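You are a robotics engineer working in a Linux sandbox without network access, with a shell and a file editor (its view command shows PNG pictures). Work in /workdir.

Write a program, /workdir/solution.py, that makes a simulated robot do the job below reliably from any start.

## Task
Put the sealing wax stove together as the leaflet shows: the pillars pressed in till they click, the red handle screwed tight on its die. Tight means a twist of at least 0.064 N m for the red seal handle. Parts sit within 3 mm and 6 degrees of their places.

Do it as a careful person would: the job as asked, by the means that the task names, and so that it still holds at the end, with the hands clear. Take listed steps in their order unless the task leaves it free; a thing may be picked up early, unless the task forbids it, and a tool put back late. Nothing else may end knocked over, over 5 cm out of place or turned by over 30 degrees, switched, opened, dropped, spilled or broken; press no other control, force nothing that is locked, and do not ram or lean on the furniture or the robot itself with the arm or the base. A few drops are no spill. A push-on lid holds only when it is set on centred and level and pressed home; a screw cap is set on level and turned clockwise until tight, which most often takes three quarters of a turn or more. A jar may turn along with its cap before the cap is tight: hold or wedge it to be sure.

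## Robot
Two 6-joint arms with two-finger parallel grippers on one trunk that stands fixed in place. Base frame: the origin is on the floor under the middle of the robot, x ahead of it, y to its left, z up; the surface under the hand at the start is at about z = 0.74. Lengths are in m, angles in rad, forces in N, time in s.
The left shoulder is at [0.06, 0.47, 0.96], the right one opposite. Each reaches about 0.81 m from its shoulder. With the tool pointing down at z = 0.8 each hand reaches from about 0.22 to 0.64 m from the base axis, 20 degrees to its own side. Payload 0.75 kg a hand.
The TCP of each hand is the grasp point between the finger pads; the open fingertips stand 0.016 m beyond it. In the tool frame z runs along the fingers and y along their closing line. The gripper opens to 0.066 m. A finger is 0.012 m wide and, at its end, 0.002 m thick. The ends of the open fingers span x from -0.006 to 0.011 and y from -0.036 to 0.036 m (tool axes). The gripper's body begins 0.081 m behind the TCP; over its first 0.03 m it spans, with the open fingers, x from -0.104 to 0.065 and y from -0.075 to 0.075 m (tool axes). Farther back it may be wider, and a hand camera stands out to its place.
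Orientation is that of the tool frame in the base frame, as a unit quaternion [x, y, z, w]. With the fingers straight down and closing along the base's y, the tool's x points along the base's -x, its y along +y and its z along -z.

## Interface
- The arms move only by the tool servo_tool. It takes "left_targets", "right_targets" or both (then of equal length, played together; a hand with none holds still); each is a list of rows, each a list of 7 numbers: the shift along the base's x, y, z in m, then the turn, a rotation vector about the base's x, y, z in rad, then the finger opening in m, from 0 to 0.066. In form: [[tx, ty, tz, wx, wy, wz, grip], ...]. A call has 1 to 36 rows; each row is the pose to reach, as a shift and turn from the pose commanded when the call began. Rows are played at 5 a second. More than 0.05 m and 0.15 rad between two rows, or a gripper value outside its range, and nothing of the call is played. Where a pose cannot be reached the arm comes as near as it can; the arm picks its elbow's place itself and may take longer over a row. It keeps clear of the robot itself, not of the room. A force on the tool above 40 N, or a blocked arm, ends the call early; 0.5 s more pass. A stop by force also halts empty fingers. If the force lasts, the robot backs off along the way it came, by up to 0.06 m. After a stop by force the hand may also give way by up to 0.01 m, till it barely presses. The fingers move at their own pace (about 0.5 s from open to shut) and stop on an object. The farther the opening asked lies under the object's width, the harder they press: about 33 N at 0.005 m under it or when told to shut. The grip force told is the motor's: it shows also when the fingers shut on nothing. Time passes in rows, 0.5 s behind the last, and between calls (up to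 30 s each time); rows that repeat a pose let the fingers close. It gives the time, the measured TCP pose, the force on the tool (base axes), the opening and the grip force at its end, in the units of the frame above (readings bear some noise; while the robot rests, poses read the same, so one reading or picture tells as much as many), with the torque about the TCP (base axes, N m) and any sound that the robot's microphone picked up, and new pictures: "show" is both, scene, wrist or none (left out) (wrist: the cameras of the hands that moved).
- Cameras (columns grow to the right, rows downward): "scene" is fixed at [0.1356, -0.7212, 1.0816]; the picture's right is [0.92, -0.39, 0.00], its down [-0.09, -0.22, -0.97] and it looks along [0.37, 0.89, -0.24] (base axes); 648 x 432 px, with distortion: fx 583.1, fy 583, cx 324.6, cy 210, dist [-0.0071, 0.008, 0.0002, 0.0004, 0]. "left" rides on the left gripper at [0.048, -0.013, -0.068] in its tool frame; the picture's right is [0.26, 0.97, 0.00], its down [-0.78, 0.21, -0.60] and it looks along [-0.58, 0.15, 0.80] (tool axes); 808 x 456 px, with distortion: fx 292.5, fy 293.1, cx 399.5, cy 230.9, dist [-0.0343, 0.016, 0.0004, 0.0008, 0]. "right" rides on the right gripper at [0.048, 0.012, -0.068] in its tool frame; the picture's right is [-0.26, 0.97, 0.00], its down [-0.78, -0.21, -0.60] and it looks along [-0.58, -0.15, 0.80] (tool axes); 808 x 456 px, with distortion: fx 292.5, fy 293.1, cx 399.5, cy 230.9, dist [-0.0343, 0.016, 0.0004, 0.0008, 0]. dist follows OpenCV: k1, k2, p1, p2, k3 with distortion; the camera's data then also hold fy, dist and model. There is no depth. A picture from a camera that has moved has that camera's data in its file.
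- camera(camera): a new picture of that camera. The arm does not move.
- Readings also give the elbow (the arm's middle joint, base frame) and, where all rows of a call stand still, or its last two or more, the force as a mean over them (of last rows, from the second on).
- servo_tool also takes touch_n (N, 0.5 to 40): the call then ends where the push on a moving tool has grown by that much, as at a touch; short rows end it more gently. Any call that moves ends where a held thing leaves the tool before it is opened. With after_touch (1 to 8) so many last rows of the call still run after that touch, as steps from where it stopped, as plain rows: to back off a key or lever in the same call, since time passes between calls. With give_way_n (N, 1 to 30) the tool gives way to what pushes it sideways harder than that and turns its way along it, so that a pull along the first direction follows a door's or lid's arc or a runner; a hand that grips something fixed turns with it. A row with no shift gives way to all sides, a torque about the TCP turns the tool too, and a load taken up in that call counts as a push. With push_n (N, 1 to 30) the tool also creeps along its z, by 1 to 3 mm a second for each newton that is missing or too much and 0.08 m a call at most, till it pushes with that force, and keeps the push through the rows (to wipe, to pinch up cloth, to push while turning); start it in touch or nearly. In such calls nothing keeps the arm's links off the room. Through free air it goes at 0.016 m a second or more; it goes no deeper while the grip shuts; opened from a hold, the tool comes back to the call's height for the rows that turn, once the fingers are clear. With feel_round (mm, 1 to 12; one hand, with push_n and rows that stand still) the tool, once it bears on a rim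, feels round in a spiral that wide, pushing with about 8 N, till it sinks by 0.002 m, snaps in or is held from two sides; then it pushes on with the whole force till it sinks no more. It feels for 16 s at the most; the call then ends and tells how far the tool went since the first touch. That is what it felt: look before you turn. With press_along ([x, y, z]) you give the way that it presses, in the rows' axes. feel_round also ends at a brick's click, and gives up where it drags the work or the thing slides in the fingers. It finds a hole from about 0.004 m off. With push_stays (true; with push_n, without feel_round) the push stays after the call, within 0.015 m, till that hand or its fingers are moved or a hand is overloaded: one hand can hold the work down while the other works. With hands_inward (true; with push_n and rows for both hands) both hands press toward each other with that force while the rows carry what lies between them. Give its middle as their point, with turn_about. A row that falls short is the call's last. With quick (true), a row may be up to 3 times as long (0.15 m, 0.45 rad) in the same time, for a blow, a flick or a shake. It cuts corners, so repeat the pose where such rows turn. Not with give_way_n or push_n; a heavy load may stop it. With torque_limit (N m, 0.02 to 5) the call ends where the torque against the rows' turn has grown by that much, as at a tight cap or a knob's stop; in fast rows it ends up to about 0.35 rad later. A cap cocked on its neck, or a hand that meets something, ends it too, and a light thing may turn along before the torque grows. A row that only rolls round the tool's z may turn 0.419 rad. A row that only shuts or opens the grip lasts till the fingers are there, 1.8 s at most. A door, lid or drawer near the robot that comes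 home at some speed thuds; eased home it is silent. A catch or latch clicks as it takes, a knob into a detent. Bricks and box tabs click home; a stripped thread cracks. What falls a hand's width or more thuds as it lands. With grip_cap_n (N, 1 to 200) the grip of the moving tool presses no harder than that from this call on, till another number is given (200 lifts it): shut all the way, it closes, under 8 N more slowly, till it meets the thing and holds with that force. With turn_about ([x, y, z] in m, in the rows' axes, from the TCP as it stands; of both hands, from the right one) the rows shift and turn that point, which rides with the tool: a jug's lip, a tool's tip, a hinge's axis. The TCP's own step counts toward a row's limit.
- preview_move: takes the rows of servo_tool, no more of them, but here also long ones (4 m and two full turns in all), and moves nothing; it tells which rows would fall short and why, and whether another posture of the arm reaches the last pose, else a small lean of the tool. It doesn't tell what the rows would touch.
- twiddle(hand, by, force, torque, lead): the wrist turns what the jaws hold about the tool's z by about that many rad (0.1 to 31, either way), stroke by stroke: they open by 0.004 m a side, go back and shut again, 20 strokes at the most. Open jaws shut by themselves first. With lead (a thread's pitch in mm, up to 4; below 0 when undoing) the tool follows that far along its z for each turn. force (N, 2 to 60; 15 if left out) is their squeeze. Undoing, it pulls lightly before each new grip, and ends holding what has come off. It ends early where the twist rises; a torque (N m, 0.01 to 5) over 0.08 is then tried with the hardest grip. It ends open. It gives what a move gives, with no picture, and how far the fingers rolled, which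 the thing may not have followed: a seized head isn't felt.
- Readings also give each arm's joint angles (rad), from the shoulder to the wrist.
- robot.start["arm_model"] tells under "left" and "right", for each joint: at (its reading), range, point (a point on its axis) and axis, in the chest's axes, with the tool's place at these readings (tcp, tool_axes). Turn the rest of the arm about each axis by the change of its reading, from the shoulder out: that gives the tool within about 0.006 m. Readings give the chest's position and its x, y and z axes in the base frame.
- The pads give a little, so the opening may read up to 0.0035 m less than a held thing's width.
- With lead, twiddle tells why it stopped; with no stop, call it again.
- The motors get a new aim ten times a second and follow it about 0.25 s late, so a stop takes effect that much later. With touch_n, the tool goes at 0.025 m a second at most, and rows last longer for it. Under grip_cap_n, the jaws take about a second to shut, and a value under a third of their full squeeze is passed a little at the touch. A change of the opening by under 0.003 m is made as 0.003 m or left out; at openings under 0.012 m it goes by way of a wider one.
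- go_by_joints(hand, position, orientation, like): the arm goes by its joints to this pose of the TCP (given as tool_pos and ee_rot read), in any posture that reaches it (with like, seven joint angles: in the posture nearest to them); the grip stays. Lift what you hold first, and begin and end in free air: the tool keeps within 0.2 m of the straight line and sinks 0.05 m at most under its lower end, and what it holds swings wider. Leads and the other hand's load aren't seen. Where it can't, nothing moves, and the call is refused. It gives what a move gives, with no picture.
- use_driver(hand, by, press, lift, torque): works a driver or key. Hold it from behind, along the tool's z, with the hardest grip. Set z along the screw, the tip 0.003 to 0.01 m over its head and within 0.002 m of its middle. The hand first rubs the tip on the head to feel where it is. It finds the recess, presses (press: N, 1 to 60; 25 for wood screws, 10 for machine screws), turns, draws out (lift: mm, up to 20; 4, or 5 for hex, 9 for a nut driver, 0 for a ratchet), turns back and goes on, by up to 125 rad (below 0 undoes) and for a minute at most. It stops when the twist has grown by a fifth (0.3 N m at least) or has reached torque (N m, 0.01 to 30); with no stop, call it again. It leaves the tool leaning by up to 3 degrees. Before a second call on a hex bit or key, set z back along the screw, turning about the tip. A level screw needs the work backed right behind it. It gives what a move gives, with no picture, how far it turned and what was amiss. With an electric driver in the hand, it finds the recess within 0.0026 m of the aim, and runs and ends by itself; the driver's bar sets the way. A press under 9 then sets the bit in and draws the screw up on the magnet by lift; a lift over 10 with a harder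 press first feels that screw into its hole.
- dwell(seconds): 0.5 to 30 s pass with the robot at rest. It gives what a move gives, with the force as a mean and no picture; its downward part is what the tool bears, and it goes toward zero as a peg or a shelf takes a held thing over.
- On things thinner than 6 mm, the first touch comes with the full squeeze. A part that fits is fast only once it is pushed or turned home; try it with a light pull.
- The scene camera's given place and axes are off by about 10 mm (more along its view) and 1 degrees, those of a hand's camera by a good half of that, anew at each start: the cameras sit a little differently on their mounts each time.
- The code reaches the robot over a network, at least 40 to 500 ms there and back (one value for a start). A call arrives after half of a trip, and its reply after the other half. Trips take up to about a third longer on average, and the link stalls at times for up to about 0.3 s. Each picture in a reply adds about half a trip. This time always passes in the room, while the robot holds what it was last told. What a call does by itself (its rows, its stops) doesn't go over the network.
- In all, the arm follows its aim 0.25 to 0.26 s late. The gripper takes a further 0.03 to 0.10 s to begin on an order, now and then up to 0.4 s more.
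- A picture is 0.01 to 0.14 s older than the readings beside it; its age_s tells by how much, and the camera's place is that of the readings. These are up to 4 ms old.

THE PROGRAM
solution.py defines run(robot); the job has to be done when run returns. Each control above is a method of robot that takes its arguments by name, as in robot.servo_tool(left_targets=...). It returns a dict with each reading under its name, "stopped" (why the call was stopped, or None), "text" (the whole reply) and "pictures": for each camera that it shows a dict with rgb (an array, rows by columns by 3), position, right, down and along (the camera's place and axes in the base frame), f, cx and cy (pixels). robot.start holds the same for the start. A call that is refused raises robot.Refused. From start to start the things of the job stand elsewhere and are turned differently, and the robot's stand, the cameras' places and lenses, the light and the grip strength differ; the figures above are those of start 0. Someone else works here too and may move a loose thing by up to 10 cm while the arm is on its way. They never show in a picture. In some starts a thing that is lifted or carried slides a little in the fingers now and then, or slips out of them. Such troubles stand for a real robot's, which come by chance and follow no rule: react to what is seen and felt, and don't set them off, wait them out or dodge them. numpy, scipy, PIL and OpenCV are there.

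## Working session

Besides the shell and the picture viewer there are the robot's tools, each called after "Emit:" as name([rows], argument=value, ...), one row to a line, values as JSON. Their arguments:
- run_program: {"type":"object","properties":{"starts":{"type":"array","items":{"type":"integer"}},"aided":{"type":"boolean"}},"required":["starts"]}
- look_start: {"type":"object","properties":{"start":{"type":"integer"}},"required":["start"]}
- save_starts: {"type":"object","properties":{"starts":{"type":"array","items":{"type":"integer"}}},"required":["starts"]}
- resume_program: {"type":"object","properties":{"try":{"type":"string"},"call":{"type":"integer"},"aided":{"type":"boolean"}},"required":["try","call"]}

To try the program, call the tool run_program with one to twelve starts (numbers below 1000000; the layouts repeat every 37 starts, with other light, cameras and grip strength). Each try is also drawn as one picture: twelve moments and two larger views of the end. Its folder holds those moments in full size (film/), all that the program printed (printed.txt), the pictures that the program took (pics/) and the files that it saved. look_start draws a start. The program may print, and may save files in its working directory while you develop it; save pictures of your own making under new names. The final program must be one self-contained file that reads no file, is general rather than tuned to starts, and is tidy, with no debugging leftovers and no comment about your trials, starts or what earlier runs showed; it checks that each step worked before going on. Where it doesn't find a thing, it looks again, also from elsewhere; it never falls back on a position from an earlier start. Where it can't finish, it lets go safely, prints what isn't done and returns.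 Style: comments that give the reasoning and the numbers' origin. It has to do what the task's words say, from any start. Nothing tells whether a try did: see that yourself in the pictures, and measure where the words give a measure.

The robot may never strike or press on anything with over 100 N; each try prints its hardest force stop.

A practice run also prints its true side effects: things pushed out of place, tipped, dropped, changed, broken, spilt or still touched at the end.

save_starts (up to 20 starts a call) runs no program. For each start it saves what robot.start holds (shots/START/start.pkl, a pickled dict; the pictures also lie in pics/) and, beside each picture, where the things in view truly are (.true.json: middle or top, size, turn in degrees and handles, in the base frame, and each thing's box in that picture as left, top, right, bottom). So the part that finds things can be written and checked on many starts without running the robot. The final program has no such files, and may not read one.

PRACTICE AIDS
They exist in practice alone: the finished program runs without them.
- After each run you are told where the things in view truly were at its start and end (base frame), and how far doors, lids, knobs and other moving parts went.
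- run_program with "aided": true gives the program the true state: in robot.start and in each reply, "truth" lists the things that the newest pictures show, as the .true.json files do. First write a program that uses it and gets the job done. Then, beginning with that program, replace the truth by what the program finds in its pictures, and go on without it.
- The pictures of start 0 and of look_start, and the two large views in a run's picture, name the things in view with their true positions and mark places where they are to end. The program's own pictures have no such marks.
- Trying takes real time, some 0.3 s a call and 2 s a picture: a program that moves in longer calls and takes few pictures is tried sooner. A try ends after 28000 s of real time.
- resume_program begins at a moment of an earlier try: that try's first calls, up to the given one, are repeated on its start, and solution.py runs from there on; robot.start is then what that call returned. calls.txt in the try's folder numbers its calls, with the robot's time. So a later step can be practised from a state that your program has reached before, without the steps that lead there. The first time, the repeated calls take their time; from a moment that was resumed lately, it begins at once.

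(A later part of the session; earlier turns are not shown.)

Emit:
run_program(starts=[0,1,2,3,4,5,6,7,8,9,10,11], aided=true)

```text
start 0: the program ran to its end; ended at 22 s after 13 calls; force stops 0; side effects: none; picture: runs/013_start0/film.png
truly, at the start (base frame, m): tea light middle [0.284, 0.318, 0.755], turned 158.0 degrees; copper hob plate middle [0.365, 0.19, 0.761], turned -90.0 degrees; wax melting spoon middle [0.576, -0.116, 0.753], turned 10.0 degrees; square brass seal die middle [0.327, -0.184, 0.76], turned 157.0 degrees; brass pillar middle [0.425, 0.29, 0.78], turned 90.0 degrees; brass pillar middle [0.425, 0.35, 0.78], turned 90.0 degrees; brass pillar middle [0.495, 0.29, 0.78], turned 90.0 degrees; brass pillar middle [0.495, 0.35, 0.78], turned 90.0 degrees; red seal handle middle [0.287, 0.041, 0.755], turned 129.0 degrees; wax project board middle [0.455, 0.1, 0.75], turned -90.0 degrees; walnut stove base middle [0.505, 0.08, 0.784], turned -90.0 degrees
truly, at the end (base frame, m): tea light middle [0.284, 0.318, 0.755], turned 158.0 degrees; copper hob plate middle [0.365, 0.19, 0.761], turned -90.0 degrees; wax melting spoon middle [0.576, -0.116, 0.753], turned 10.0 degrees; square brass seal die middle [0.327, -0.184, 0.76], turned 157.0 degrees; brass pillar middle [0.425, 0.29, 0.78], turned 90.0 degrees; brass pillar middle [0.425, 0.35, 0.78], turned 90.0 degrees; brass pillar middle [0.495, 0.29, 0.78], turned 90.0 degrees; brass pillar middle [0.495, 0.35, 0.78], turned 90.0 degrees; red seal handle middle [0.287, 0.041, 0.755], turned 129.0 degrees; wax project board middle [0.455, 0.1, 0.75], turned -90.0 degrees; walnut stove base middle [0.505, 0.08, 0.784], turned -90.0 degrees; keepsake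 box middle [0.465, -0.635, 0.755], turned -90.0 degrees; wax stove leaflet middle [0.797, 0.037, 0.873], turned -85.0 degrees; folded red t-shirt middle [0.5, -0.637, 0.775], turned -89.0 degrees; folded green t-shirt middle [0.508, -0.636, 0.754], turned -91.0 degrees
right [ 371.1 -161.8 1002.6] 0.00022629293214796868
left [372.9 275.5 999.7] 0.00011816998877223133
right [ 512.6 -138.4  936.5] 0.19048479715847977
left [492.5 371.2 942.2] 2.419085926263207e-05
left [388.8 119.2 942.2] 2.059556844726476e-05

start 1: the program ran to its end; ended at 19 s after 13 calls; force stops 0; side effects: none; picture: runs/013_start1/film.png
truly, at the start (base frame, m): tea light middle [0.38, 0.009, 0.754], turned -156.0 degrees; copper hob plate middle [0.465, 0.14, 0.761], turned -90.0 degrees; wax melting spoon middle [0.52, -0.256, 0.754], turned 163.0 degrees; square brass seal die middle [0.559, -0.168, 0.76], turned 3.0 degrees; brass pillar middle [0.525, 0.24, 0.78], turned 90.0 degrees; brass pillar middle [0.525, 0.3, 0.78], turned 90.0 degrees; brass pillar middle [0.595, 0.24, 0.78], turned 90.0 degrees; brass pillar middle [0.595, 0.3, 0.78], turned 90.0 degrees; red seal handle middle [0.509, -0.05, 0.759], turned 63.0 degrees; wax project board middle [0.555, 0.05, 0.75], turned -90.0 degrees; walnut stove base middle [0.605, 0.03, 0.784], turned -90.0 degrees
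truly, at the end (base frame, m): tea light middle [0.38, 0.009, 0.754], turned -156.0 degrees; copper hob plate middle [0.465, 0.14, 0.761], turned -90.0 degrees; wax melting spoon middle [0.52, -0.256, 0.754], turned 163.0 degrees; square brass seal die middle [0.559, -0.168, 0.76], turned 3.0 degrees; brass pillar middle [0.525, 0.24, 0.78], turned 90.0 degrees; brass pillar middle [0.595, 0.24, 0.78], turned 90.0 degrees; brass pillar middle [0.595, 0.3, 0.78], turned 90.0 degrees; red seal handle middle [0.509, -0.05, 0.759], turned 63.0 degrees; wax project board middle [0.555, 0.05, 0.75], turned -90.0 degrees; walnut stove base middle [0.605, 0.03, 0.784], turned -90.0 degrees
right [ 377.4 -161.9 1008.4] 0.00012287451209368061
left [ 365.6  264.4 1000.7] 0.0006160123050204759
right [ 584.4 -196.6  928.6] 0.761605905730741
left [573.3 315.1 940.1] 0.047785973435359425
left [454.8  81.1 935.1] 0.1905978884618296

start 2: the program ran to its end; ended at 20 s after 13 calls; force stops 0; side effects: none; picture: runs/013_start2/film.png
truly, at the start (base frame, m): tea light middle [0.334, 0.283, 0.757], turned -111.0 degrees; copper hob plate middle [0.365, 0.14, 0.761], turned -90.0 degrees; wax melting spoon middle [0.387, -0.244, 0.754], turned 64.0 degrees; square brass seal die middle [0.474, -0.199, 0.76], turned -25.0 degrees; brass pillar middle [0.425, 0.24, 0.78], turned 90.0 degrees; brass pillar middle [0.425, 0.3, 0.78], turned 90.0 degrees; brass pillar middle [0.495, 0.24, 0.78], turned 90.0 degrees; brass pillar middle [0.495, 0.3, 0.78], turned 90.0 degrees; red seal handle middle [0.387, -0.019, 0.759], turned 67.0 degrees; wax project board middle [0.455, 0.05, 0.75], turned -90.0 degrees; walnut stove base middle [0.505, 0.03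, 0.784], turned -90.0 degrees
truly, at the end (base frame, m): tea light middle [0.334, 0.283, 0.757], turned -111.0 degrees; copper hob plate middle [0.365, 0.14, 0.761], turned -90.0 degrees; wax melting spoon middle [0.387, -0.244, 0.754], turned 64.0 degrees; square brass seal die middle [0.474, -0.199, 0.76], turned -25.0 degrees; brass pillar middle [0.425, 0.24, 0.78], turned 90.0 degrees; brass pillar middle [0.425, 0.3, 0.78], turned 90.0 degrees; brass pillar middle [0.495, 0.24, 0.78], turned 90.0 degrees; brass pillar middle [0.495, 0.3, 0.78], turned 90.0 degrees; red seal handle middle [0.387, -0.019, 0.759], turned 67.0 degrees; wax project board middle [0.455, 0.05, 0.75], turned -90.0 degrees; walnut stove base middle [0.505, 0.03, 0.784], turned -90.0 degrees; wax stove leaflet middle [0.765, 0.159, 0.873], turned -97.0 degrees
right [ 379.8 -159.4 1001.9] 0.00012480508678628687
left [ 360.5  272.2 1012.5] 0.000440135478496949
right [ 518.9 -183.9  936.6] 0.19043549212149471
left [482.1 317.7 955.3] 0.000175630816996286
left [377.4  70.8 955.3] 0.00013595515900808716

start 3: the program ran to its end; ended at 21 s after 13 calls; force stops 0; side effects: none; picture: runs/013_start3/film.png
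truly, at the start (base frame, m): tea light middle [0.356, 0.001, 0.757], turned -145.0 degrees; copper hob plate middle [0.365, 0.14, 0.761], turned -90.0 degrees; wax melting spoon middle [0.322, -0.228, 0.752], turned 159.0 degrees; square brass seal die middle [0.309, -0.157, 0.76], turned -88.0 degrees; brass pillar middle [0.425, 0.24, 0.78], turned 90.0 degrees; brass pillar middle [0.425, 0.3, 0.78], turned 90.0 degrees; brass pillar middle [0.495, 0.24, 0.78], turned 90.0 degrees; brass pillar middle [0.495, 0.3, 0.78], turned 90.0 degrees; red seal handle middle [0.368, -0.112, 0.759], turned 54.0 degrees; wax project board middle [0.455, 0.05, 0.75], turned -90.0 degrees; walnut stove base middle [0.505, 0.03, 0.784], turned -90.0 degrees; wax stove leaflet middle [0.779, 0.125, 0.873], turned -82.0 degrees
truly, at the end (base frame, m): tea light middle [0.356, 0.001, 0.757], turned -145.0 degrees; copper hob plate middle [0.365, 0.14, 0.761], turned -90.0 degrees; wax melting spoon middle [0.322, -0.228, 0.752], turned 159.0 degrees; square brass seal die middle [0.309, -0.157, 0.76], turned -88.0 degrees; brass pillar middle [0.425, 0.24, 0.78], turned 90.0 degrees; brass pillar middle [0.495, 0.24, 0.78], turned 90.0 degrees; brass pillar middle [0.495, 0.3, 0.78], turned 90.0 degrees; red seal handle middle [0.368, -0.112, 0.759], turned 54.0 degrees; wax project board middle [0.455, 0.05, 0.75], turned -90.0 degrees; walnut stove base middle [0.505, 0.03, 0.784], turned -90.0 degrees; wax stove leaflet middle [0.779, 0.125, 0.873], turned -82.0 degrees
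right [ 370.3 -162.2 1001.5] 0.00023193791444657338
left [ 371.9  270.2 1012.2] 0.00025959501539534125
right [ 523.9 -176.1  940.2] 0.06154143181114307
left [493.  319.1 954.7] 8.137305704274952e-05
left [387.3  66.2 954.7] 6.330436826062678e-05

start 4: the program ran to its end; ended at 17 s after 13 calls; force stops 0; side effects: none; picture: runs/013_start4/film.png
truly, at the start (base frame, m): tea light middle [0.493, 0.364, 0.757], turned 134.0 degrees; copper hob plate middle [0.415, 0.14, 0.761], turned -90.0 degrees; wax melting spoon middle [0.411, -0.126, 0.758], turned -80.0 degrees; square brass seal die middle [0.674, -0.262, 0.758], turned -17.0 degrees; brass pillar middle [0.475, 0.24, 0.78], turned 90.0 degrees; brass pillar middle [0.475, 0.3, 0.78], turned 90.0 degrees; brass pillar middle [0.545, 0.24, 0.78], turned 90.0 degrees; brass pillar middle [0.545, 0.3, 0.78], turned 90.0 degrees; red seal handle middle [0.719, -0.193, 0.752], turned 158.0 degrees; wax project board middle [0.505, 0.05, 0.75], turned -90.0 degrees; walnut stove base middle [0.555, 0.03, 0.784], turned -90.0 degrees
truly, at the end (base frame, m): tea light middle [0.493, 0.364, 0.757], turned 134.0 degrees; copper hob plate middle [0.415, 0.14, 0.761], turned -90.0 degrees; wax melting spoon middle [0.411, -0.126, 0.758], turned -80.0 degrees; square brass seal die middle [0.674, -0.262, 0.758], turned -17.0 degrees; brass pillar middle [0.475, 0.24, 0.78], turned 90.0 degrees; brass pillar middle [0.475, 0.3, 0.78], turned 90.0 degrees; brass pillar middle [0.545, 0.24, 0.78], turned 90.0 degrees; brass pillar middle [0.545, 0.3, 0.78], turned 90.0 degrees; red seal handle middle [0.719, -0.193, 0.752], turned 158.0 degrees; wax project board middle [0.505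, 0.05, 0.75], turned -90.0 degrees; walnut stove base middle [0.555, 0.03, 0.784], turned -90.0 degrees; wax stove leaflet middle [0.851, 0.015, 0.873], turned -92.0 degrees
right [ 374.8 -159.7 1005.6] 0.00019737251855956274
left [ 371.7  267.9 1004.7] 0.0003324619144695228
right [ 548.4 -188.7  933.5] 0.42847844363253446
left [543.4 316.4 947.2] 8.749672908807843e-05
left [423.8  75.1 943.9] 0.04768390529158676

start 5: the program ran to its end; ended at 20 s after 13 calls; force stops 0; side effects: none; picture: runs/013_start5/film.png
truly, at the start (base frame, m): tea light middle [0.301, 0.262, 0.757], turned -123.0 degrees; copper hob plate middle [0.365, 0.14, 0.761], turned -90.0 degrees; wax melting spoon middle [0.335, -0.137, 0.754], turned -40.0 degrees; square brass seal die middle [0.393, -0.042, 0.76], turned 50.0 degrees; brass pillar middle [0.425, 0.24, 0.78], turned 90.0 degrees; brass pillar middle [0.425, 0.3, 0.78], turned 90.0 degrees; brass pillar middle [0.495, 0.24, 0.78], turned 90.0 degrees; brass pillar middle [0.495, 0.3, 0.78], turned 90.0 degrees; red seal handle middle [0.602, -0.126, 0.759], turned 149.0 degrees; wax project board middle [0.455, 0.05, 0.75], turned -90.0 degrees; walnut stove base middle [0.505, 0.03, 0.784], turned -90.0 degrees
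truly, at the end (base frame, m): tea light middle [0.301, 0.262, 0.757], turned -123.0 degrees; copper hob plate middle [0.365, 0.14, 0.761], turned -90.0 degrees; wax melting spoon middle [0.335, -0.137, 0.754], turned -40.0 degrees; square brass seal die middle [0.393, -0.042, 0.76], turned 50.0 degrees; brass pillar middle [0.425, 0.24, 0.78], turned 90.0 degrees; brass pillar middle [0.425, 0.3, 0.78], turned 90.0 degrees; brass pillar middle [0.495, 0.24, 0.78], turned 90.0 degrees; brass pillar middle [0.495, 0.3, 0.78], turned 90.0 degrees; red seal handle middle [0.602, -0.126, 0.759], turned 149.0 degrees; wax project board middle [0.455, 0.05, 0.75], turned -90.0 degrees; walnut stove base middle [0.505, 0.03, 0.784], turned -90.0 degrees; wax stove leaflet middle [0.793, 0.105, 0.873], turned -102.0 degrees
right [ 377.6 -167.5  999.5] 5.457258869583449e-05
left [ 367.2  269.6 1009.3] 0.0003747886807805965
right [ 530.1 -181.9  938.4] 0.07909103012227807
left [489.1 317.7 952. ] 0.0001271906961140595
left [383.3  67.  952. ] 9.877290488048883e-05

start 6: the program ran to its end; ended at 21 s after 13 calls; force stops 0; side effects: none; picture: runs/013_start6/film.png
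truly, at the start (base frame, m): tea light middle [0.504, 0.245, 0.757], turned 81.0 degrees; copper hob plate middle [0.415, 0.19, 0.761], turned -90.0 degrees; wax melting spoon middle [0.438, -0.035, 0.754], turned 126.0 degrees; square brass seal die middle [0.524, -0.193, 0.76], turned -68.0 degrees; brass pillar middle [0.475, 0.29, 0.78], turned 90.0 degrees; brass pillar middle [0.475, 0.35, 0.78], turned 90.0 degrees; brass pillar middle [0.545, 0.29, 0.78], turned 90.0 degrees; brass pillar middle [0.545, 0.35, 0.78], turned 90.0 degrees; red seal handle middle [0.381, -0.128, 0.759], turned -170.0 degrees; wax project board middle [0.505, 0.1, 0.75], turned -90.0 degrees; walnut stove base middle [0.555, 0.08, 0.784], turned -90.0 degrees
truly, at the end (base frame, m): tea light middle [0.504, 0.245, 0.757], turned 81.0 degrees; copper hob plate middle [0.415, 0.19, 0.761], turned -90.0 degrees; wax melting spoon middle [0.438, -0.035, 0.754], turned 126.0 degrees; square brass seal die middle [0.524, -0.193, 0.76], turned -68.0 degrees; brass pillar middle [0.475, 0.29, 0.78], turned 90.0 degrees; brass pillar middle [0.475, 0.35, 0.78], turned 90.0 degrees; brass pillar middle [0.545, 0.29, 0.78], turned 90.0 degrees; brass pillar middle [0.545, 0.35, 0.78], turned 90.0 degrees; red seal handle middle [0.381, -0.128, 0.759], turned -170.0 degrees; wax project board middle [0.505, 0.1, 0.75], turned -90.0 degrees; walnut stove base middle [0.555, 0.08, 0.784], turned -90.0 degrees; wax stove leaflet middle [0.839, 0.163, 0.873], turned -85.0 degrees
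right [ 377.3 -161.6 1008.7] 0.00012924657612368637
left [ 369.3  262.3 1013.9] 0.000601516843578276
right [ 551.8 -146.3  936.7] 0.4657383160870793
left [543.5 356.9 956.5] 0.00021641868002172563
left [431.3 105.2 956.5] 0.00019698110850753438

start 7: the program ran to its end; ended at 18 s after 13 calls; force stops 0; side effects: none; picture: runs/013_start7/film.png
truly, at the start (base frame, m): tea light middle [0.484, 0.375, 0.757], turned 44.0 degrees; copper hob plate middle [0.415, 0.14, 0.761], turned -90.0 degrees; wax melting spoon middle [0.411, -0.158, 0.754], turned -164.0 degrees; square brass seal die middle [0.655, -0.22, 0.76], turned 167.0 degrees; brass pillar middle [0.475, 0.24, 0.78], turned 90.0 degrees; brass pillar middle [0.475, 0.3, 0.78], turned 90.0 degrees; brass pillar middle [0.545, 0.24, 0.78], turned 90.0 degrees; brass pillar middle [0.545, 0.3, 0.78], turned 90.0 degrees; red seal handle middle [0.57, -0.299, 0.755], turned -129.0 degrees; wax project board middle [0.505, 0.05, 0.75], turned -90.0 degrees; walnut stove base middle [0.555, 0.03, 0.784], turned -90.0 degrees
truly, at the end (base frame, m): copper hob plate middle [0.415, 0.14, 0.761], turned -90.0 degrees; wax melting spoon middle [0.411, -0.158, 0.754], turned -164.0 degrees; square brass seal die middle [0.655, -0.22, 0.76], turned 167.0 degrees; brass pillar middle [0.475, 0.24, 0.78], turned 90.0 degrees; brass pillar middle [0.545, 0.24, 0.78], turned 90.0 degrees; brass pillar middle [0.545, 0.3, 0.78], turned 90.0 degrees; red seal handle middle [0.57, -0.299, 0.755], turned -129.0 degrees; wax project board middle [0.505, 0.05, 0.75], turned -90.0 degrees; walnut stove base middle [0.555, 0.03, 0.784], turned -90.0 degrees; wax stove leaflet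 middle [0.791, 0.031, 0.873], turned -90.0 degrees
right [ 380.1 -165.1  998.3] 5.502120450545847e-05
left [ 361.4  280.3 1004. ] 0.00017036563973975093
right [ 554.1 -194.4  926.6] 0.42838100941133045
left [531.1 324.8 946.7] 3.6252459352615533e-05
left [417.3  88.4 942.2] 0.047632957139135595

start 8: the program ran to its end; ended at 17 s after 13 calls; force stops 0; side effects: none; picture: runs/013_start8/film.png
truly, at the start (base frame, m): tea light middle [0.348, 0.091, 0.757], turned 38.0 degrees; copper hob plate middle [0.365, 0.19, 0.761], turned -90.0 degrees; wax melting spoon middle [0.401, -0.151, 0.758], turned 102.0 degrees; square brass seal die middle [0.282, -0.031, 0.757], turned 93.0 degrees; brass pillar middle [0.425, 0.29, 0.78], turned 90.0 degrees; brass pillar middle [0.425, 0.35, 0.78], turned 90.0 degrees; brass pillar middle [0.495, 0.29, 0.78], turned 90.0 degrees; brass pillar middle [0.495, 0.35, 0.78], turned 90.0 degrees; red seal handle middle [0.483, -0.157, 0.759], turned 73.0 degrees; wax project board middle [0.455, 0.1, 0.75], turned -90.0 degrees; walnut stove base middle [0.505, 0.08, 0.784], turned -90.0 degrees; wax stove leaflet middle [0.783, 0.154, 0.873], turned -82.0 degrees
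truly, at the end (base frame, m): tea light middle [0.348, 0.091, 0.757], turned 38.0 degrees; copper hob plate middle [0.365, 0.19, 0.761], turned -90.0 degrees; wax melting spoon middle [0.401, -0.151, 0.758], turned 102.0 degrees; square brass seal die middle [0.282, -0.031, 0.757], turned 93.0 degrees; brass pillar middle [0.425, 0.29, 0.78], turned 90.0 degrees; brass pillar middle [0.425, 0.35, 0.78], turned 90.0 degrees; brass pillar middle [0.495, 0.29, 0.78], turned 90.0 degrees; brass pillar middle [0.495, 0.35, 0.78], turned 90.0 degrees; red seal handle middle [0.483, -0.157, 0.759], turned 73.0 degrees; wax project board middle [0.455, 0.1, 0.75], turned -90.0 degrees; walnut stove base middle [0.505, 0.08, 0.784], turned -90.0 degrees; wax stove leaflet middle [0.783, 0.154, 0.873], turned -82.0 degrees; keepsake box middle [0.465, -0.635, 0.755], turned -90.0 degrees; folded red t-shirt middle [0.5, -0.637, 0.775], turned -89.0 degrees; folded green t-shirt middle [0.508, -0.636, 0.754], turned -91.0 degrees
right [ 380.9 -158.5 1001.4] 0.00012229150361760496
left [ 372.9  273.4 1014. ] 0.00016297804468277428
right [ 522.2 -136.9  936.5] 0.21558888673201404
left [493.1 368.9 956.5] 4.6092685481593985e-05
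left [388.  116.9 956.5] 3.925579386981219e-05

start 9: the program ran to its end; ended at 23 s after 13 calls; force stops 0; side effects: none; picture: runs/013_start9/film.png
truly, at the start (base frame, m): tea light middle [0.319, 0.067, 0.757], turned -113.0 degrees; copper hob plate middle [0.365, 0.14, 0.761], turned -90.0 degrees; wax melting spoon middle [0.316, -0.097, 0.754], turned 69.0 degrees; square brass seal die middle [0.601, -0.27, 0.76], turned 108.0 degrees; brass pillar middle [0.425, 0.24, 0.78], turned 90.0 degrees; brass pillar middle [0.425, 0.3, 0.78], turned 90.0 degrees; brass pillar middle [0.495, 0.24, 0.78], turned 90.0 degrees; brass pillar middle [0.495, 0.3, 0.78], turned 90.0 degrees; red seal handle middle [0.422, -0.155, 0.759], turned -60.0 degrees; walnut stove base middle [0.505, 0.03, 0.784], turned -90.0 degrees; wax project board middle [0.455, 0.05, 0.75], turned -90.0 degrees
truly, at the end (base frame, m): tea light middle [0.319, 0.067, 0.757], turned -113.0 degrees; copper hob plate middle [0.365, 0.14, 0.761], turned -90.0 degrees; wax melting spoon middle [0.316, -0.097, 0.754], turned 69.0 degrees; square brass seal die middle [0.601, -0.27, 0.76], turned 108.0 degrees; brass pillar middle [0.425, 0.24, 0.78], turned 90.0 degrees; brass pillar middle [0.425, 0.3, 0.78], turned 90.0 degrees; brass pillar middle [0.495, 0.24, 0.78], turned 90.0 degrees; brass pillar middle [0.495, 0.3, 0.78], turned 90.0 degrees; red seal handle middle [0.422, -0.155, 0.759], turned -60.0 degrees; wax project board middle [0.455, 0.05, 0.75], turned -90.0 degrees; walnut stove base middle [0.505, 0.03, 0.784], turned -90.0 degrees; wax stove leaflet middle [0.797, -0.009, 0.873], turned -75.0 degrees
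right [ 368.2 -166.4 1005.7] 0.00019353539136464026
left [377.2 270.3 997. ] 0.00017067117300584967
right [ 521.4 -179.6  944.3] 0.04804857975391817
left [498.3 320.3 939.6] 4.3693348789841474e-05
left [392.5  64.3 939.6] 3.40615497173179e-05

start 10: the program ran to its end; ended at 20 s after 13 calls; force stops 0; side effects: none; picture: runs/013_start10/film.png
truly, at the start (base frame, m): tea light middle [0.37, 0.383, 0.757], turned 137.0 degrees; copper hob plate middle [0.365, 0.14, 0.761], turned -90.0 degrees; wax melting spoon middle [0.545, -0.286, 0.751], turned -57.0 degrees; square brass seal die middle [0.348, -0.019, 0.76], turned -5.0 degrees; brass pillar middle [0.425, 0.24, 0.78], turned 90.0 degrees; brass pillar middle [0.425, 0.3, 0.78], turned 90.0 degrees; brass pillar middle [0.495, 0.24, 0.78], turned 90.0 degrees; brass pillar middle [0.495, 0.3, 0.78], turned 90.0 degrees; red seal handle middle [0.55, -0.151, 0.759], turned 63.0 degrees; wax project board middle [0.455, 0.05, 0.75], turned -90.0 degrees; walnut stove base middle [0.505, 0.03, 0.784], turned -90.0 degrees
truly, at the end (base frame, m): tea light middle [0.37, 0.383, 0.757], turned 137.0 degrees; copper hob plate middle [0.365, 0.14, 0.761], turned -90.0 degrees; wax melting spoon middle [0.545, -0.286, 0.751], turned -57.0 degrees; square brass seal die middle [0.348, -0.019, 0.76], turned -5.0 degrees; brass pillar middle [0.425, 0.24, 0.78], turned 90.0 degrees; brass pillar middle [0.425, 0.3, 0.78], turned 90.0 degrees; brass pillar middle [0.495, 0.24, 0.78], turned 90.0 degrees; brass pillar middle [0.495, 0.3, 0.78], turned 90.0 degrees; red seal handle middle [0.55, -0.151, 0.759], turned 63.0 degrees; wax project board middle [0.455, 0.05,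 0.75], turned -90.0 degrees; walnut stove base middle [0.505, 0.03, 0.784], turned -90.0 degrees; wax stove leaflet middle [0.776, 0.04, 0.873], turned -98.0 degrees
right [ 373.2 -168.   997.7] 9.604844896092754e-05
left [379.1 272.4 995.3] 0.00010341683143559145
right [ 526.5 -182.   936.5] 0.049268171765661194
left [499.6 322.5 937.8] 2.0259859422979956e-05
left [394.8  65.6 937.8] 1.580242903240255e-05

start 11: the program ran to its end; ended at 21 s after 13 calls; force stops 0; side effects: none; picture: runs/013_start11/film.png
truly, at the start (base frame, m): tea light middle [0.324, 0.05, 0.757], turned -148.0 degrees; copper hob plate middle [0.365, 0.19, 0.761], turned -90.0 degrees; wax melting spoon middle [0.409, -0.132, 0.755], turned -120.0 degrees; square brass seal die middle [0.563, -0.213, 0.76], turned -126.0 degrees; brass pillar middle [0.425, 0.29, 0.78], turned 90.0 degrees; brass pillar middle [0.425, 0.35, 0.78], turned 90.0 degrees; brass pillar middle [0.495, 0.29, 0.78], turned 90.0 degrees; brass pillar middle [0.495, 0.35, 0.78], turned 90.0 degrees; red seal handle middle [0.392, 0.044, 0.759], turned -83.0 degrees; wax project board middle [0.455, 0.1, 0.75], turned -90.0 degrees; walnut stove base middle [0.505, 0.08, 0.784], turned -90.0 degrees
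truly, at the end (base frame, m): tea light middle [0.324, 0.05, 0.757], turned -148.0 degrees; copper hob plate middle [0.365, 0.19, 0.761], turned -90.0 degrees; wax melting spoon middle [0.409, -0.132, 0.755], turned -120.0 degrees; square brass seal die middle [0.563, -0.213, 0.76], turned -126.0 degrees; brass pillar middle [0.425, 0.29, 0.78], turned 90.0 degrees; brass pillar middle [0.425, 0.35, 0.78], turned 90.0 degrees; brass pillar middle [0.495, 0.29, 0.78], turned 90.0 degrees; brass pillar middle [0.495, 0.35, 0.78], turned 90.0 degrees; red seal handle middle [0.392, 0.044, 0.759], turned -83.0 degrees; wax project board middle [0.455, 0.1, 0.75], turned -90.0 degrees; walnut stove base middle [0.505, 0.08, 0.784], turned -90.0 degrees; wax stove leaflet middle [0.771, 0.075, 0.873], turned -86.0 degrees; keepsake box middle [0.465, -0.635, 0.755], turned -90.0 degrees; folded red t-shirt middle [0.5, -0.637, 0.775], turned -89.0 degrees; folded green t-shirt middle [0.508, -0.636, 0.754], turned -91.0 degrees
right [ 380.2 -163.4 1002.5] 7.179550034365221e-05
left [ 373.   273.9 1003.5] 0.00014909515868585826
right [ 520.8 -141.2  937.1] 0.19226326018353218
left [493.1 369.6 946.1] 3.7581281427986036e-05
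left [388.4 117.6 946.1] 3.202276398232301e-05
```

```bash
cd /workdir/dev; ls -la; wc -l m_*.py; cat m_geo.py m_view.py
```

```text
total 256
drwxr-xr-x 2 agent agent  4096 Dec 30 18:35 .
drwxr-xr-x 8 agent agent  4096 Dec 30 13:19 ..
-rw-r--r-- 1 agent agent  7412 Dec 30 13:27 T4.pkl
-rw-r--r-- 1 agent agent  6764 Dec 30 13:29 T4b.pkl
-rw-r--r-- 1 agent agent  1008 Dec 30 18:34 b1.py
-rw-r--r-- 1 agent agent   417 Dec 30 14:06 build.py
-rw-r--r-- 1 agent agent   239 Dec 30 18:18 ed.py
-rw-r--r-- 1 agent agent  2076 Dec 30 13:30 f1.py
-rw-r--r-- 1 agent agent  2770 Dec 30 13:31 f2.py
-rw-r--r-- 1 agent agent   950 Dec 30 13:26 g1.py
-rw-r--r-- 1 agent agent  5469 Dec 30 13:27 g2.py
-rw-r--r-- 1 agent agent  2604 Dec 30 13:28 g3.py
-rw-r--r-- 1 agent agent  1373 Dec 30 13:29 g4.py
-rw-r--r-- 1 agent agent  1069 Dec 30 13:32 k1.py
-rw-r--r-- 1 agent agent   828 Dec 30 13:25 kin0.py
-rw-r--r-- 1 agent agent  1181 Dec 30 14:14 lg.py
-rw-r--r-- 1 agent agent  9616 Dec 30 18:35 m_arm.py
-rw-r--r-- 1 agent agent  8561 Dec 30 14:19 m_fit.py
-rw-r--r-- 1 agent agent 11217 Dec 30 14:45 m_geo.py
-rw-r--r-- 1 agent agent  7125 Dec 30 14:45 m_kin.py
-rw-r--r-- 1 agent agent  5793 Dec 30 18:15 m_model.py
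-rw-r--r-- 1 agent agent  7213 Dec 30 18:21 m_plan.py
-rw-r--r-- 1 agent agent  3688 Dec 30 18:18 m_scene.py
-rw-r--r-- 1 agent agent  3663 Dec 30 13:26 m_view.py
-rw-r--r-- 1 agent agent 15501 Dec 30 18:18 m_work.py
-rw-r--r-- 1 agent agent  1782 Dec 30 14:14 o1.py
-rw-r--r-- 1 agent agent  3493 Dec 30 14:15 o2.py
-rw-r--r-- 1 agent agent  1395 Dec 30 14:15 o3.py
-rw-r--r-- 1 agent agent  1238 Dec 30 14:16 o4.py
-rw-r--r-- 1 agent agent  2730 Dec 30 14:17 o5.py
-rw-r--r-- 1 agent agent   729 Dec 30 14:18 o6.py
-rw-r--r-- 1 agent agent  1598 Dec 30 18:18 p1.py
-rw-r--r-- 1 agent agent   710 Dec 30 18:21 p2.py
-rw-r--r-- 1 agent agent   796 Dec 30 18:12 pr.py
-rw-r--r-- 1 agent agent   639 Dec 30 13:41 t1.py
-rw-r--r-- 1 agent agent  1521 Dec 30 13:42 t2.py
-rw-r--r-- 1 agent agent  1956 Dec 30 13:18 x1.py
-rw-r--r-- 1 agent agent  2112 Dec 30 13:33 x2.py
-rw-r--r-- 1 agent agent  2869 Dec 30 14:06 x_3.py
-rw-r--r-- 1 agent agent  3043 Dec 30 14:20 x_4.py
-rw-r--r-- 1 agent agent  2815 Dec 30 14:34 x_5.py
-rw-r--r-- 1 agent agent  3098 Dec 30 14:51 x_6.py
-rw-r--r-- 1 agent agent  1184 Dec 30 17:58 x_7.py
-rw-r--r-- 1 agent agent  1917 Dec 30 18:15 x_8.py
-rw-r--r-- 1 agent agent   603 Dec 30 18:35 x_9.py
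-rw-r--r-- 1 agent agent  4054 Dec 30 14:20 x_base.py
-rw-r--r-- 1 agent agent  2195 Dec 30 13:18 x_common.py
-rw-r--r-- 1 agent agent  6608 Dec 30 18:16 x_run.py
  209 m_arm.py
  192 m_fit.py
  308 m_geo.py
  153 m_kin.py
  116 m_model.py
  156 m_plan.py
   79 m_scene.py
   75 m_view.py
  318 m_work.py
 1606 total
from itertools import product

import cv2
import numpy as np
from scipy.spatial import ConvexHull
from scipy.spatial.transform import Rotation

MM = 1e-3
DEG = np.pi / 180
EX, EY, EZ = np.eye(3)


# ------------------------------------------------------------------ poses
# A pose is a 4x4 matrix.  A small change of pose is six numbers: a shift,
# then a rotation vector about a stated pivot, both in the outer frame.

def unit(v):
    v = np.asarray(v, float)
    return v / np.maximum(np.linalg.norm(v, axis=-1, keepdims=True), 1e-12)


def norm(v):
    return float(np.linalg.norm(v))


def rot(vec):
    return cv2.Rodrigues(np.asarray(vec, float))[0]


def rotvec(R):
    return Rotation.from_matrix(R[:3, :3]).as_rotvec()


def pose(p=(0, 0, 0), R=np.eye(3)):
    """A pose from its place and axes; stacks of axes give a stack of poses."""
    T = np.zeros(np.shape(R)[:-2] + (4, 4))
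    T[..., :3, :3], T[..., :3, 3], T[..., 3, 3] = R, p, 1
    return T


def inv(T):
    return pose(-T[:3, :3].T @ T[:3, 3], T[:3, :3].T)


def apply(T, X):
    return np.asarray(X, float) @ T[:3, :3].T + T[:3, 3]


def shifted(T, d):
    return pose(T[:3, 3] + d, T[:3, :3])


def backed(T, distance):
    """A tool pose drawn back along its fingers."""
    return shifted(T, -distance * T[:3, 2])


def nudged(T, d, pivot=None):
    """T shifted by d[:3] and turned by d[3:] about the pivot (its own origin)."""
    pivot = T[:3, 3] if pivot is None else pivot
    R = rot(d[3:])
    return pose(pivot + d[:3] + R @ (T[:3, 3] - pivot), R @ T[:3, :3])


def change(A, B, pivot=None):
    """The six numbers d for which nudged(A, d, pivot) is B."""
    pivot = A[:3, 3] if pivot is None else pivot
    D = B @ inv(A)
    return np.r_[apply(D, pivot) - pivot, rotvec(D)]


def angle(a, b):
    return float(np.arccos(np.clip(unit(a) @ unit(b), -1, 1)))


def turn_onto(a, b):
    """The smallest rotation that takes direction a to direction b."""
    axis = np.cross(a, b)
    if norm(axis) < 1e-9:
        axis = np.cross(a, EX if abs(unit(a)[0]) < 0.9 else EY)
    return rot(unit(axis) * angle(a, b))


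def wrap(a, period=2 * np.pi):
    return (a + period / 2) % period - period / 2


# ----------------------------------------------------------------- solids
# Each solid tells its edges as seen from an eye (points and tangents), which
# sight lines it blocks, and how far points are from it.

def along_line(a, b, step):
    n = max(2, int(norm(b - a) / step))
    t = (np.arange(n) + 0.5)[:, None] / n
    return a + t * (b - a), np.tile(unit(b - a), (n, 1))


def round_circle(centre, r, step):
    n = int(np.clip(2 * np.pi * r / step, 12, 90))
    a = (np.arange(n) + 0.5) * 2 * np.pi / n
    out = np.c_[np.cos(a), np.sin(a), np.zeros(n)]
    return centre + r * out, np.cross(EZ, out), out


def joined(pieces):
    pieces = [p for p in pieces if len(p[0])]
    if not pieces:
        return np.zeros((0, 3)), np.zeros((0, 3))
    return np.vstack([p[0] for p in pieces]), np.vstack([p[1] for p in pieces])


class Box:
    """A cuboid given by its spans along x, y and z, in mm."""

    def __init__(self, x, y, z, foot=True):
        self.lo, self.hi = np.array([x, y, z], float).T * MM
        self.foot = foot
        self.centre, self.span = (self.lo + self.hi) / 2, norm(self.hi - self.lo) / 2

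    def edges(self, eye, step):
        ends = (self.lo, self.hi)
        faces = (eye < self.lo, eye > self.hi)
        pieces = []
        for k in range(3):
            i, j = (k + 1) % 3, (k + 2) % 3
            for si in (0, 1):
                for sj in (0, 1):
                    a = self.lo.copy()
                    a[i], a[j] = ends[si][i], ends[sj][j]
                    on_foot = k != 2 and a[2] == self.lo[2]
                    if (faces[si][i] or faces[sj][j]) and (self.foot or not on_foot):
                        b = a.copy()
                        b[k] = self.hi[k]
                        pieces.append(along_line(a, b, step))
        return joined(pieces)

    def blocks(self, eye, X, grow):
        d = X - eye
        d[np.abs(d) < 1e-9] = 1e-9
        a, b = (self.lo - grow - eye) / d, (self.hi + grow - eye) / d
        near, far = np.minimum(a, b).max(1), np.maximum(a, b).min(1)
        return (near < far) & (near < 1) & (far > 0)

    def distance(self, X):
        d = np.maximum(self.lo - X, X - self.hi)
        return np.linalg.norm(np.maximum(d, 0), axis=-1) + np.minimum(d.max(-1), 0)


class Lathe:
    """A solid turned about z: rows of (height, radius) in mm, from the foot up.

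    rims lists the rows whose circle shows as an edge; the outline always does.
    """

    def __init__(self, profile, rims=None, at=(0, 0)):
        self.z, self.r = np.array(profile, float).T * MM
        self.rims = (0, len(profile) - 1) if rims is None else rims
        self.at = np.array([*at, 0.0]) * MM
        self.centre = self.at + (self.z[0] + self.z[-1]) / 2 * EZ
        self.span = np.hypot((self.z[-1] - self.z[0]) / 2, self.r.max())

    def edges(self, eye, step):
        eye = eye - self.at
        z, r = self.z, self.r
        away, bearing = max(np.hypot(*eye[:2]), 1e-6), np.arctan2(eye[1], eye[0])
        slope = np.diff(r) / np.diff(z)
        pieces = []
        for k, s in enumerate(slope):
            # The sight line grazes a cone where the surface normal is square to it.
            c = (r[k] + s * (eye[2] - z[k])) / away
            if abs(c) < 1:
                for a in bearing + np.array([-1, 1]) * np.arccos(c):
                    out = np.array([np.cos(a), np.sin(a), 0])
                    pieces.append(along_line(r[k] * out + z[k] * EZ,
                                             r[k + 1] * out + z[k + 1] * EZ, step))
        for k in range(len(z)):
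            X, T, out = round_circle(z[k] * EZ, r[k], step)
            sight = eye - X
            below = sight[:, 2] < 0 if k == 0 else ((out - slope[k - 1] * EZ) * sight).sum(1) > 0
            above = sight[:, 2] > 0 if k == len(z) - 1 else ((out - slope[k] * EZ) * sight).sum(1) > 0
            seen = below | above if k in self.rims else below != above
            pieces.append((X[seen], T[seen]))
        X, T = joined(pieces)
        return X + self.at, T

    def blocks(self, eye, X, grow):
        eye, X = eye - self.at, X - self.at
        d = X - eye
        d[np.abs(d) < 1e-9] = 1e-9
        z = self.z.copy()
        z[0] -= grow
        z[-1] += grow
        hit = np.zeros(len(X), bool)
        for k in range(len(z) - 1):
            s = (self.r[k + 1] - self.r[k]) / (self.z[k + 1] - self.z[k])
            a, b = (z[k] - eye[2]) / d[:, 2], (z[k + 1] - eye[2]) / d[:, 2]
            near, far = np.maximum(np.minimum(a, b), 0), np.minimum(np.maximum(a, b), 1)
            # Radius squared of the sight line less the cone's: a parabola in t.
            r0, r1 = self.r[k] + grow + s * (eye[2] - self.z[k]), s * d[:, 2]
            A = (d[:, :2] ** 2).sum(1) - r1 ** 2
            B = d[:, :2] @ eye[:2] - r0 * r1
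            C = eye[:2] @ eye[:2] - r0 ** 2
            low = np.minimum(np.maximum(-B / np.maximum(A, 1e-12), near), far)
            for t in (near, far, low):
                hit |= (near < far) & (A * t * t + 2 * B * t + C < 0)
        return hit

    def distance(self, X):
        X = X - self.at
        side = np.hypot(X[..., 0], X[..., 1]) - np.interp(X[..., 2], self.z, self.r)
        end = np.maximum(self.z[0] - X[..., 2], X[..., 2] - self.z[-1])
        return np.hypot(np.maximum(side, 0), np.maximum(end, 0)) + np.minimum(np.maximum(side, end), 0)


class Mark:
    """The rim of a hole in a level face (mm): an edge with no bulk of its own."""

    def __init__(self, x, y, z, radius, square=False, facing=1):
        self.centre, self.radius = np.array([x, y, z], float) * MM, radius * MM
        self.square, self.facing, self.span = square, facing, 0.0

    def edges(self, eye, step):
        if (eye[2] - self.centre[2]) * self.facing < 0:
            return joined([])
        if not self.square:
            return round_circle(self.centre, self.radius, step / 2)[:2]
        c = self.centre + self.radius * np.array([[1, 1, 0], [-1, 1, 0], [-1, -1, 0], [1, -1, 0]])
        return joined([along_line(c[k - 1], c[k], step / 2) for k in range(4)])


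class Hull:
    """The convex hull of some corners (mm); it hides and collides, but is not matched."""

    def __init__(self, corners):
        self.corners = np.array(corners, float) * MM
        planes = np.unique(ConvexHull(self.corners).equations.round(7), axis=0)
        self.normals, self.offsets = planes[:, :3], planes[:, 3]
        self.centre = self.corners.mean(0)
        self.span = np.linalg.norm(self.corners - self.centre, axis=1).max()

    def edges(self, eye, step):
        return joined([])

    def blocks(self, eye, X, grow):
        rate = (X - eye) @ self.normals.T
        rate[np.abs(rate) < 1e-9] = 1e-9
        t = (grow - self.offsets - self.normals @ eye) / rate
        return np.where(rate < 0, t, 0).max(1).clip(0) < np.where(rate > 0, t, 1).min(1).clip(None, 1)

    def distance(self, X):
        return (X @ self.normals.T + self.offsets).max(-1)


class Placed:
    """A solid moved to another pose within its body."""

    def __init__(self, solid, T):
        self.solid, self.T, self.back = solid, T, inv(T)
        self.centre, self.span = apply(T, solid.centre), solid.span

    def edges(self, eye, step):
        X, T = self.solid.edges(apply(self.back, eye), step)
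        return apply(self.T, X), T @ self.T[:3, :3].T

    def blocks(self, eye, X, grow):
        return self.solid.blocks(apply(self.back, eye), apply(self.back, X), grow)

    def distance(self, X):
        return self.solid.distance(apply(self.back, X))


class Body:
    """Solids that move together, with their pose T in the work frame."""

    def __init__(self, name, solids, T=None):
        self.name, self.solids = name, solids
        self.bulk = [s for s in solids if s.span > 0]
        self.T = np.eye(4) if T is None else T

    def edges(self, eye, step):
        """Edge points and tangents that face the eye, hidden or not."""
        X, T = joined([s.edges(apply(inv(self.T), eye), step) for s in self.solids])
        return apply(self.T, X), T @ self.T[:3, :3].T

    def blocks(self, eye, X, grow=-0.15 * MM):
        """Which points it hides; it is shrunk a little so as not to hide its own skin."""
        back = inv(self.T)
        eye, X = apply(back, eye), apply(back, X)
        sight = unit(X - eye)
        hit = np.zeros(len(X), bool)
        for s in self.bulk:
            to = s.centre - eye
            near = to @ to - (sight @ to) ** 2 < (s.span + abs(grow)) ** 2
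            if near.any():
                hit[near] |= s.blocks(eye, X[near], grow)
        return hit

    def distance(self, X):
        X = apply(inv(self.T), X)
        return np.min([s.distance(X) for s in self.bulk], axis=0)

    @property
    def middle(self):
        return apply(self.T, self.bulk[0].centre)

    def outline(self, step=5 * MM):
        """Points on its edges and outlines as seen from all round, in its own frame."""
        return np.vstack([s.edges(eye, step)[0] for s in self.bulk for eye in np.vstack([np.eye(3), -np.eye(3)])])
from m_geo import *
# --------------------------------------------------------------- pictures

class View:
    """One picture with its lens and, in T, the camera's pose (x right, y down)."""

    def __init__(self, picture):
        self.rgb = np.asarray(picture["rgb"]).astype(np.float32)
        self.smooth = cv2.GaussianBlur(self.rgb, (0, 0), 0.6)
        self.height, self.width = self.rgb.shape[:2]
        self.focal = np.array([picture["f"], picture.get("fy", picture["f"])])
        self.middle = np.array([picture["cx"], picture["cy"]])
        self.dist = np.array(picture.get("dist", np.zeros(5)), float)
        axes = np.c_[picture["right"], picture["down"], picture["along"]]
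        self.told = pose(picture["position"], Rotation.from_matrix(axes).as_matrix())
        self.T = self.told.copy()
        self.hidden = np.zeros((self.height, self.width), bool)

    @property
    def eye(self):
        return self.T[:3, 3]

    def pixels(self, C):
        """Pixels of points given in the camera's own frame."""
        z = np.maximum(C[..., 2], 1e-4)
        x, y = np.clip(C[..., 0] / z, -3, 3), np.clip(C[..., 1] / z, -3, 3)
        k1, k2, p1, p2, k3 = self.dist
        s = x * x + y * y
        k = 1 + s * (k1 + s * (k2 + s * k3))
        u = x * k + 2 * p1 * x * y + p2 * (s + 2 * x * x)
        v = y * k + 2 * p2 * x * y + p1 * (s + 2 * y * y)
        return np.stack([u, v], -1) * self.focal + self.middle

    def project(self, X):
        return self.pixels(apply(inv(self.T), X))

    def rays(self, uv):
        """Unit sight lines through these pixels, in the work frame."""
        uv = np.asarray(uv, float)
        xy = (uv - self.middle) / self.focal
        one = np.ones_like(xy[..., :1])
        for _ in range(8):
            xy = xy + (uv - self.pixels(np.concatenate([xy, one], -1))) / self.focal * 0.9
        return unit(np.concatenate([xy, one], -1)) @ self.T[:3, :3].T

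    def on_level(self, uv, z):
        d = self.rays(uv)
        return self.eye + d * ((z - self.eye[2]) / np.minimum(d[..., 2], -1e-3))[..., None]

    def shows(self, uv, margin=4):
        """Which pixels lie in the picture and off the hand's own fingers."""
        ok = ((uv > margin) & (uv < np.array([self.width, self.height]) - 1 - margin)).all(-1)
        at = np.where(ok[..., None], uv, 0).round().astype(int)
        return ok & ~self.hidden[at[..., 1], at[..., 0]]

    def colours(self, uv):
        uv = uv.astype(np.float32)
        return cv2.remap(self.smooth, uv[..., 0], uv[..., 1], cv2.INTER_LINEAR,
                         borderMode=cv2.BORDER_REPLICATE)

    def edges_across(self, uv, normal, reach, keep=3):
        """Offsets (px) and strengths of the best few edges on each normal."""
        s = np.arange(-reach - 2, reach + 2.01, 0.5)
        line = uv[:, None] + s[None, :, None] * normal[:, None]
        side = np.c_[-normal[:, 1], normal[:, 0]][:, None]
        profile = sum(self.colours(line + t * side) for t in (-1.5, -0.5, 0.5, 1.5)) / 4
        # Steps count against the brightness around them, so shadow hides little.
        step = np.linalg.norm(profile[:, 4:] - profile[:, :-4], axis=2)
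        level = 25 + (profile[:, 4:] + profile[:, :-4]).mean(2) / 2
        left, mid, right = step[:, :-2], step[:, 1:-1], step[:, 2:]
        peak = np.where((mid >= left) & (mid > right), mid / level[:, 1:-1], 0)
        best = np.argsort(-peak, axis=1)[:, :keep]
        left, mid, right, peak = (np.take_along_axis(a, best, 1) for a in (left, mid, right, peak))
        fine = 0.25 * (left - right) / np.minimum(left - 2 * mid + right, -1e-6)
        return s[3:-3][best] + np.clip(fine, -0.25, 0.25), peak
```

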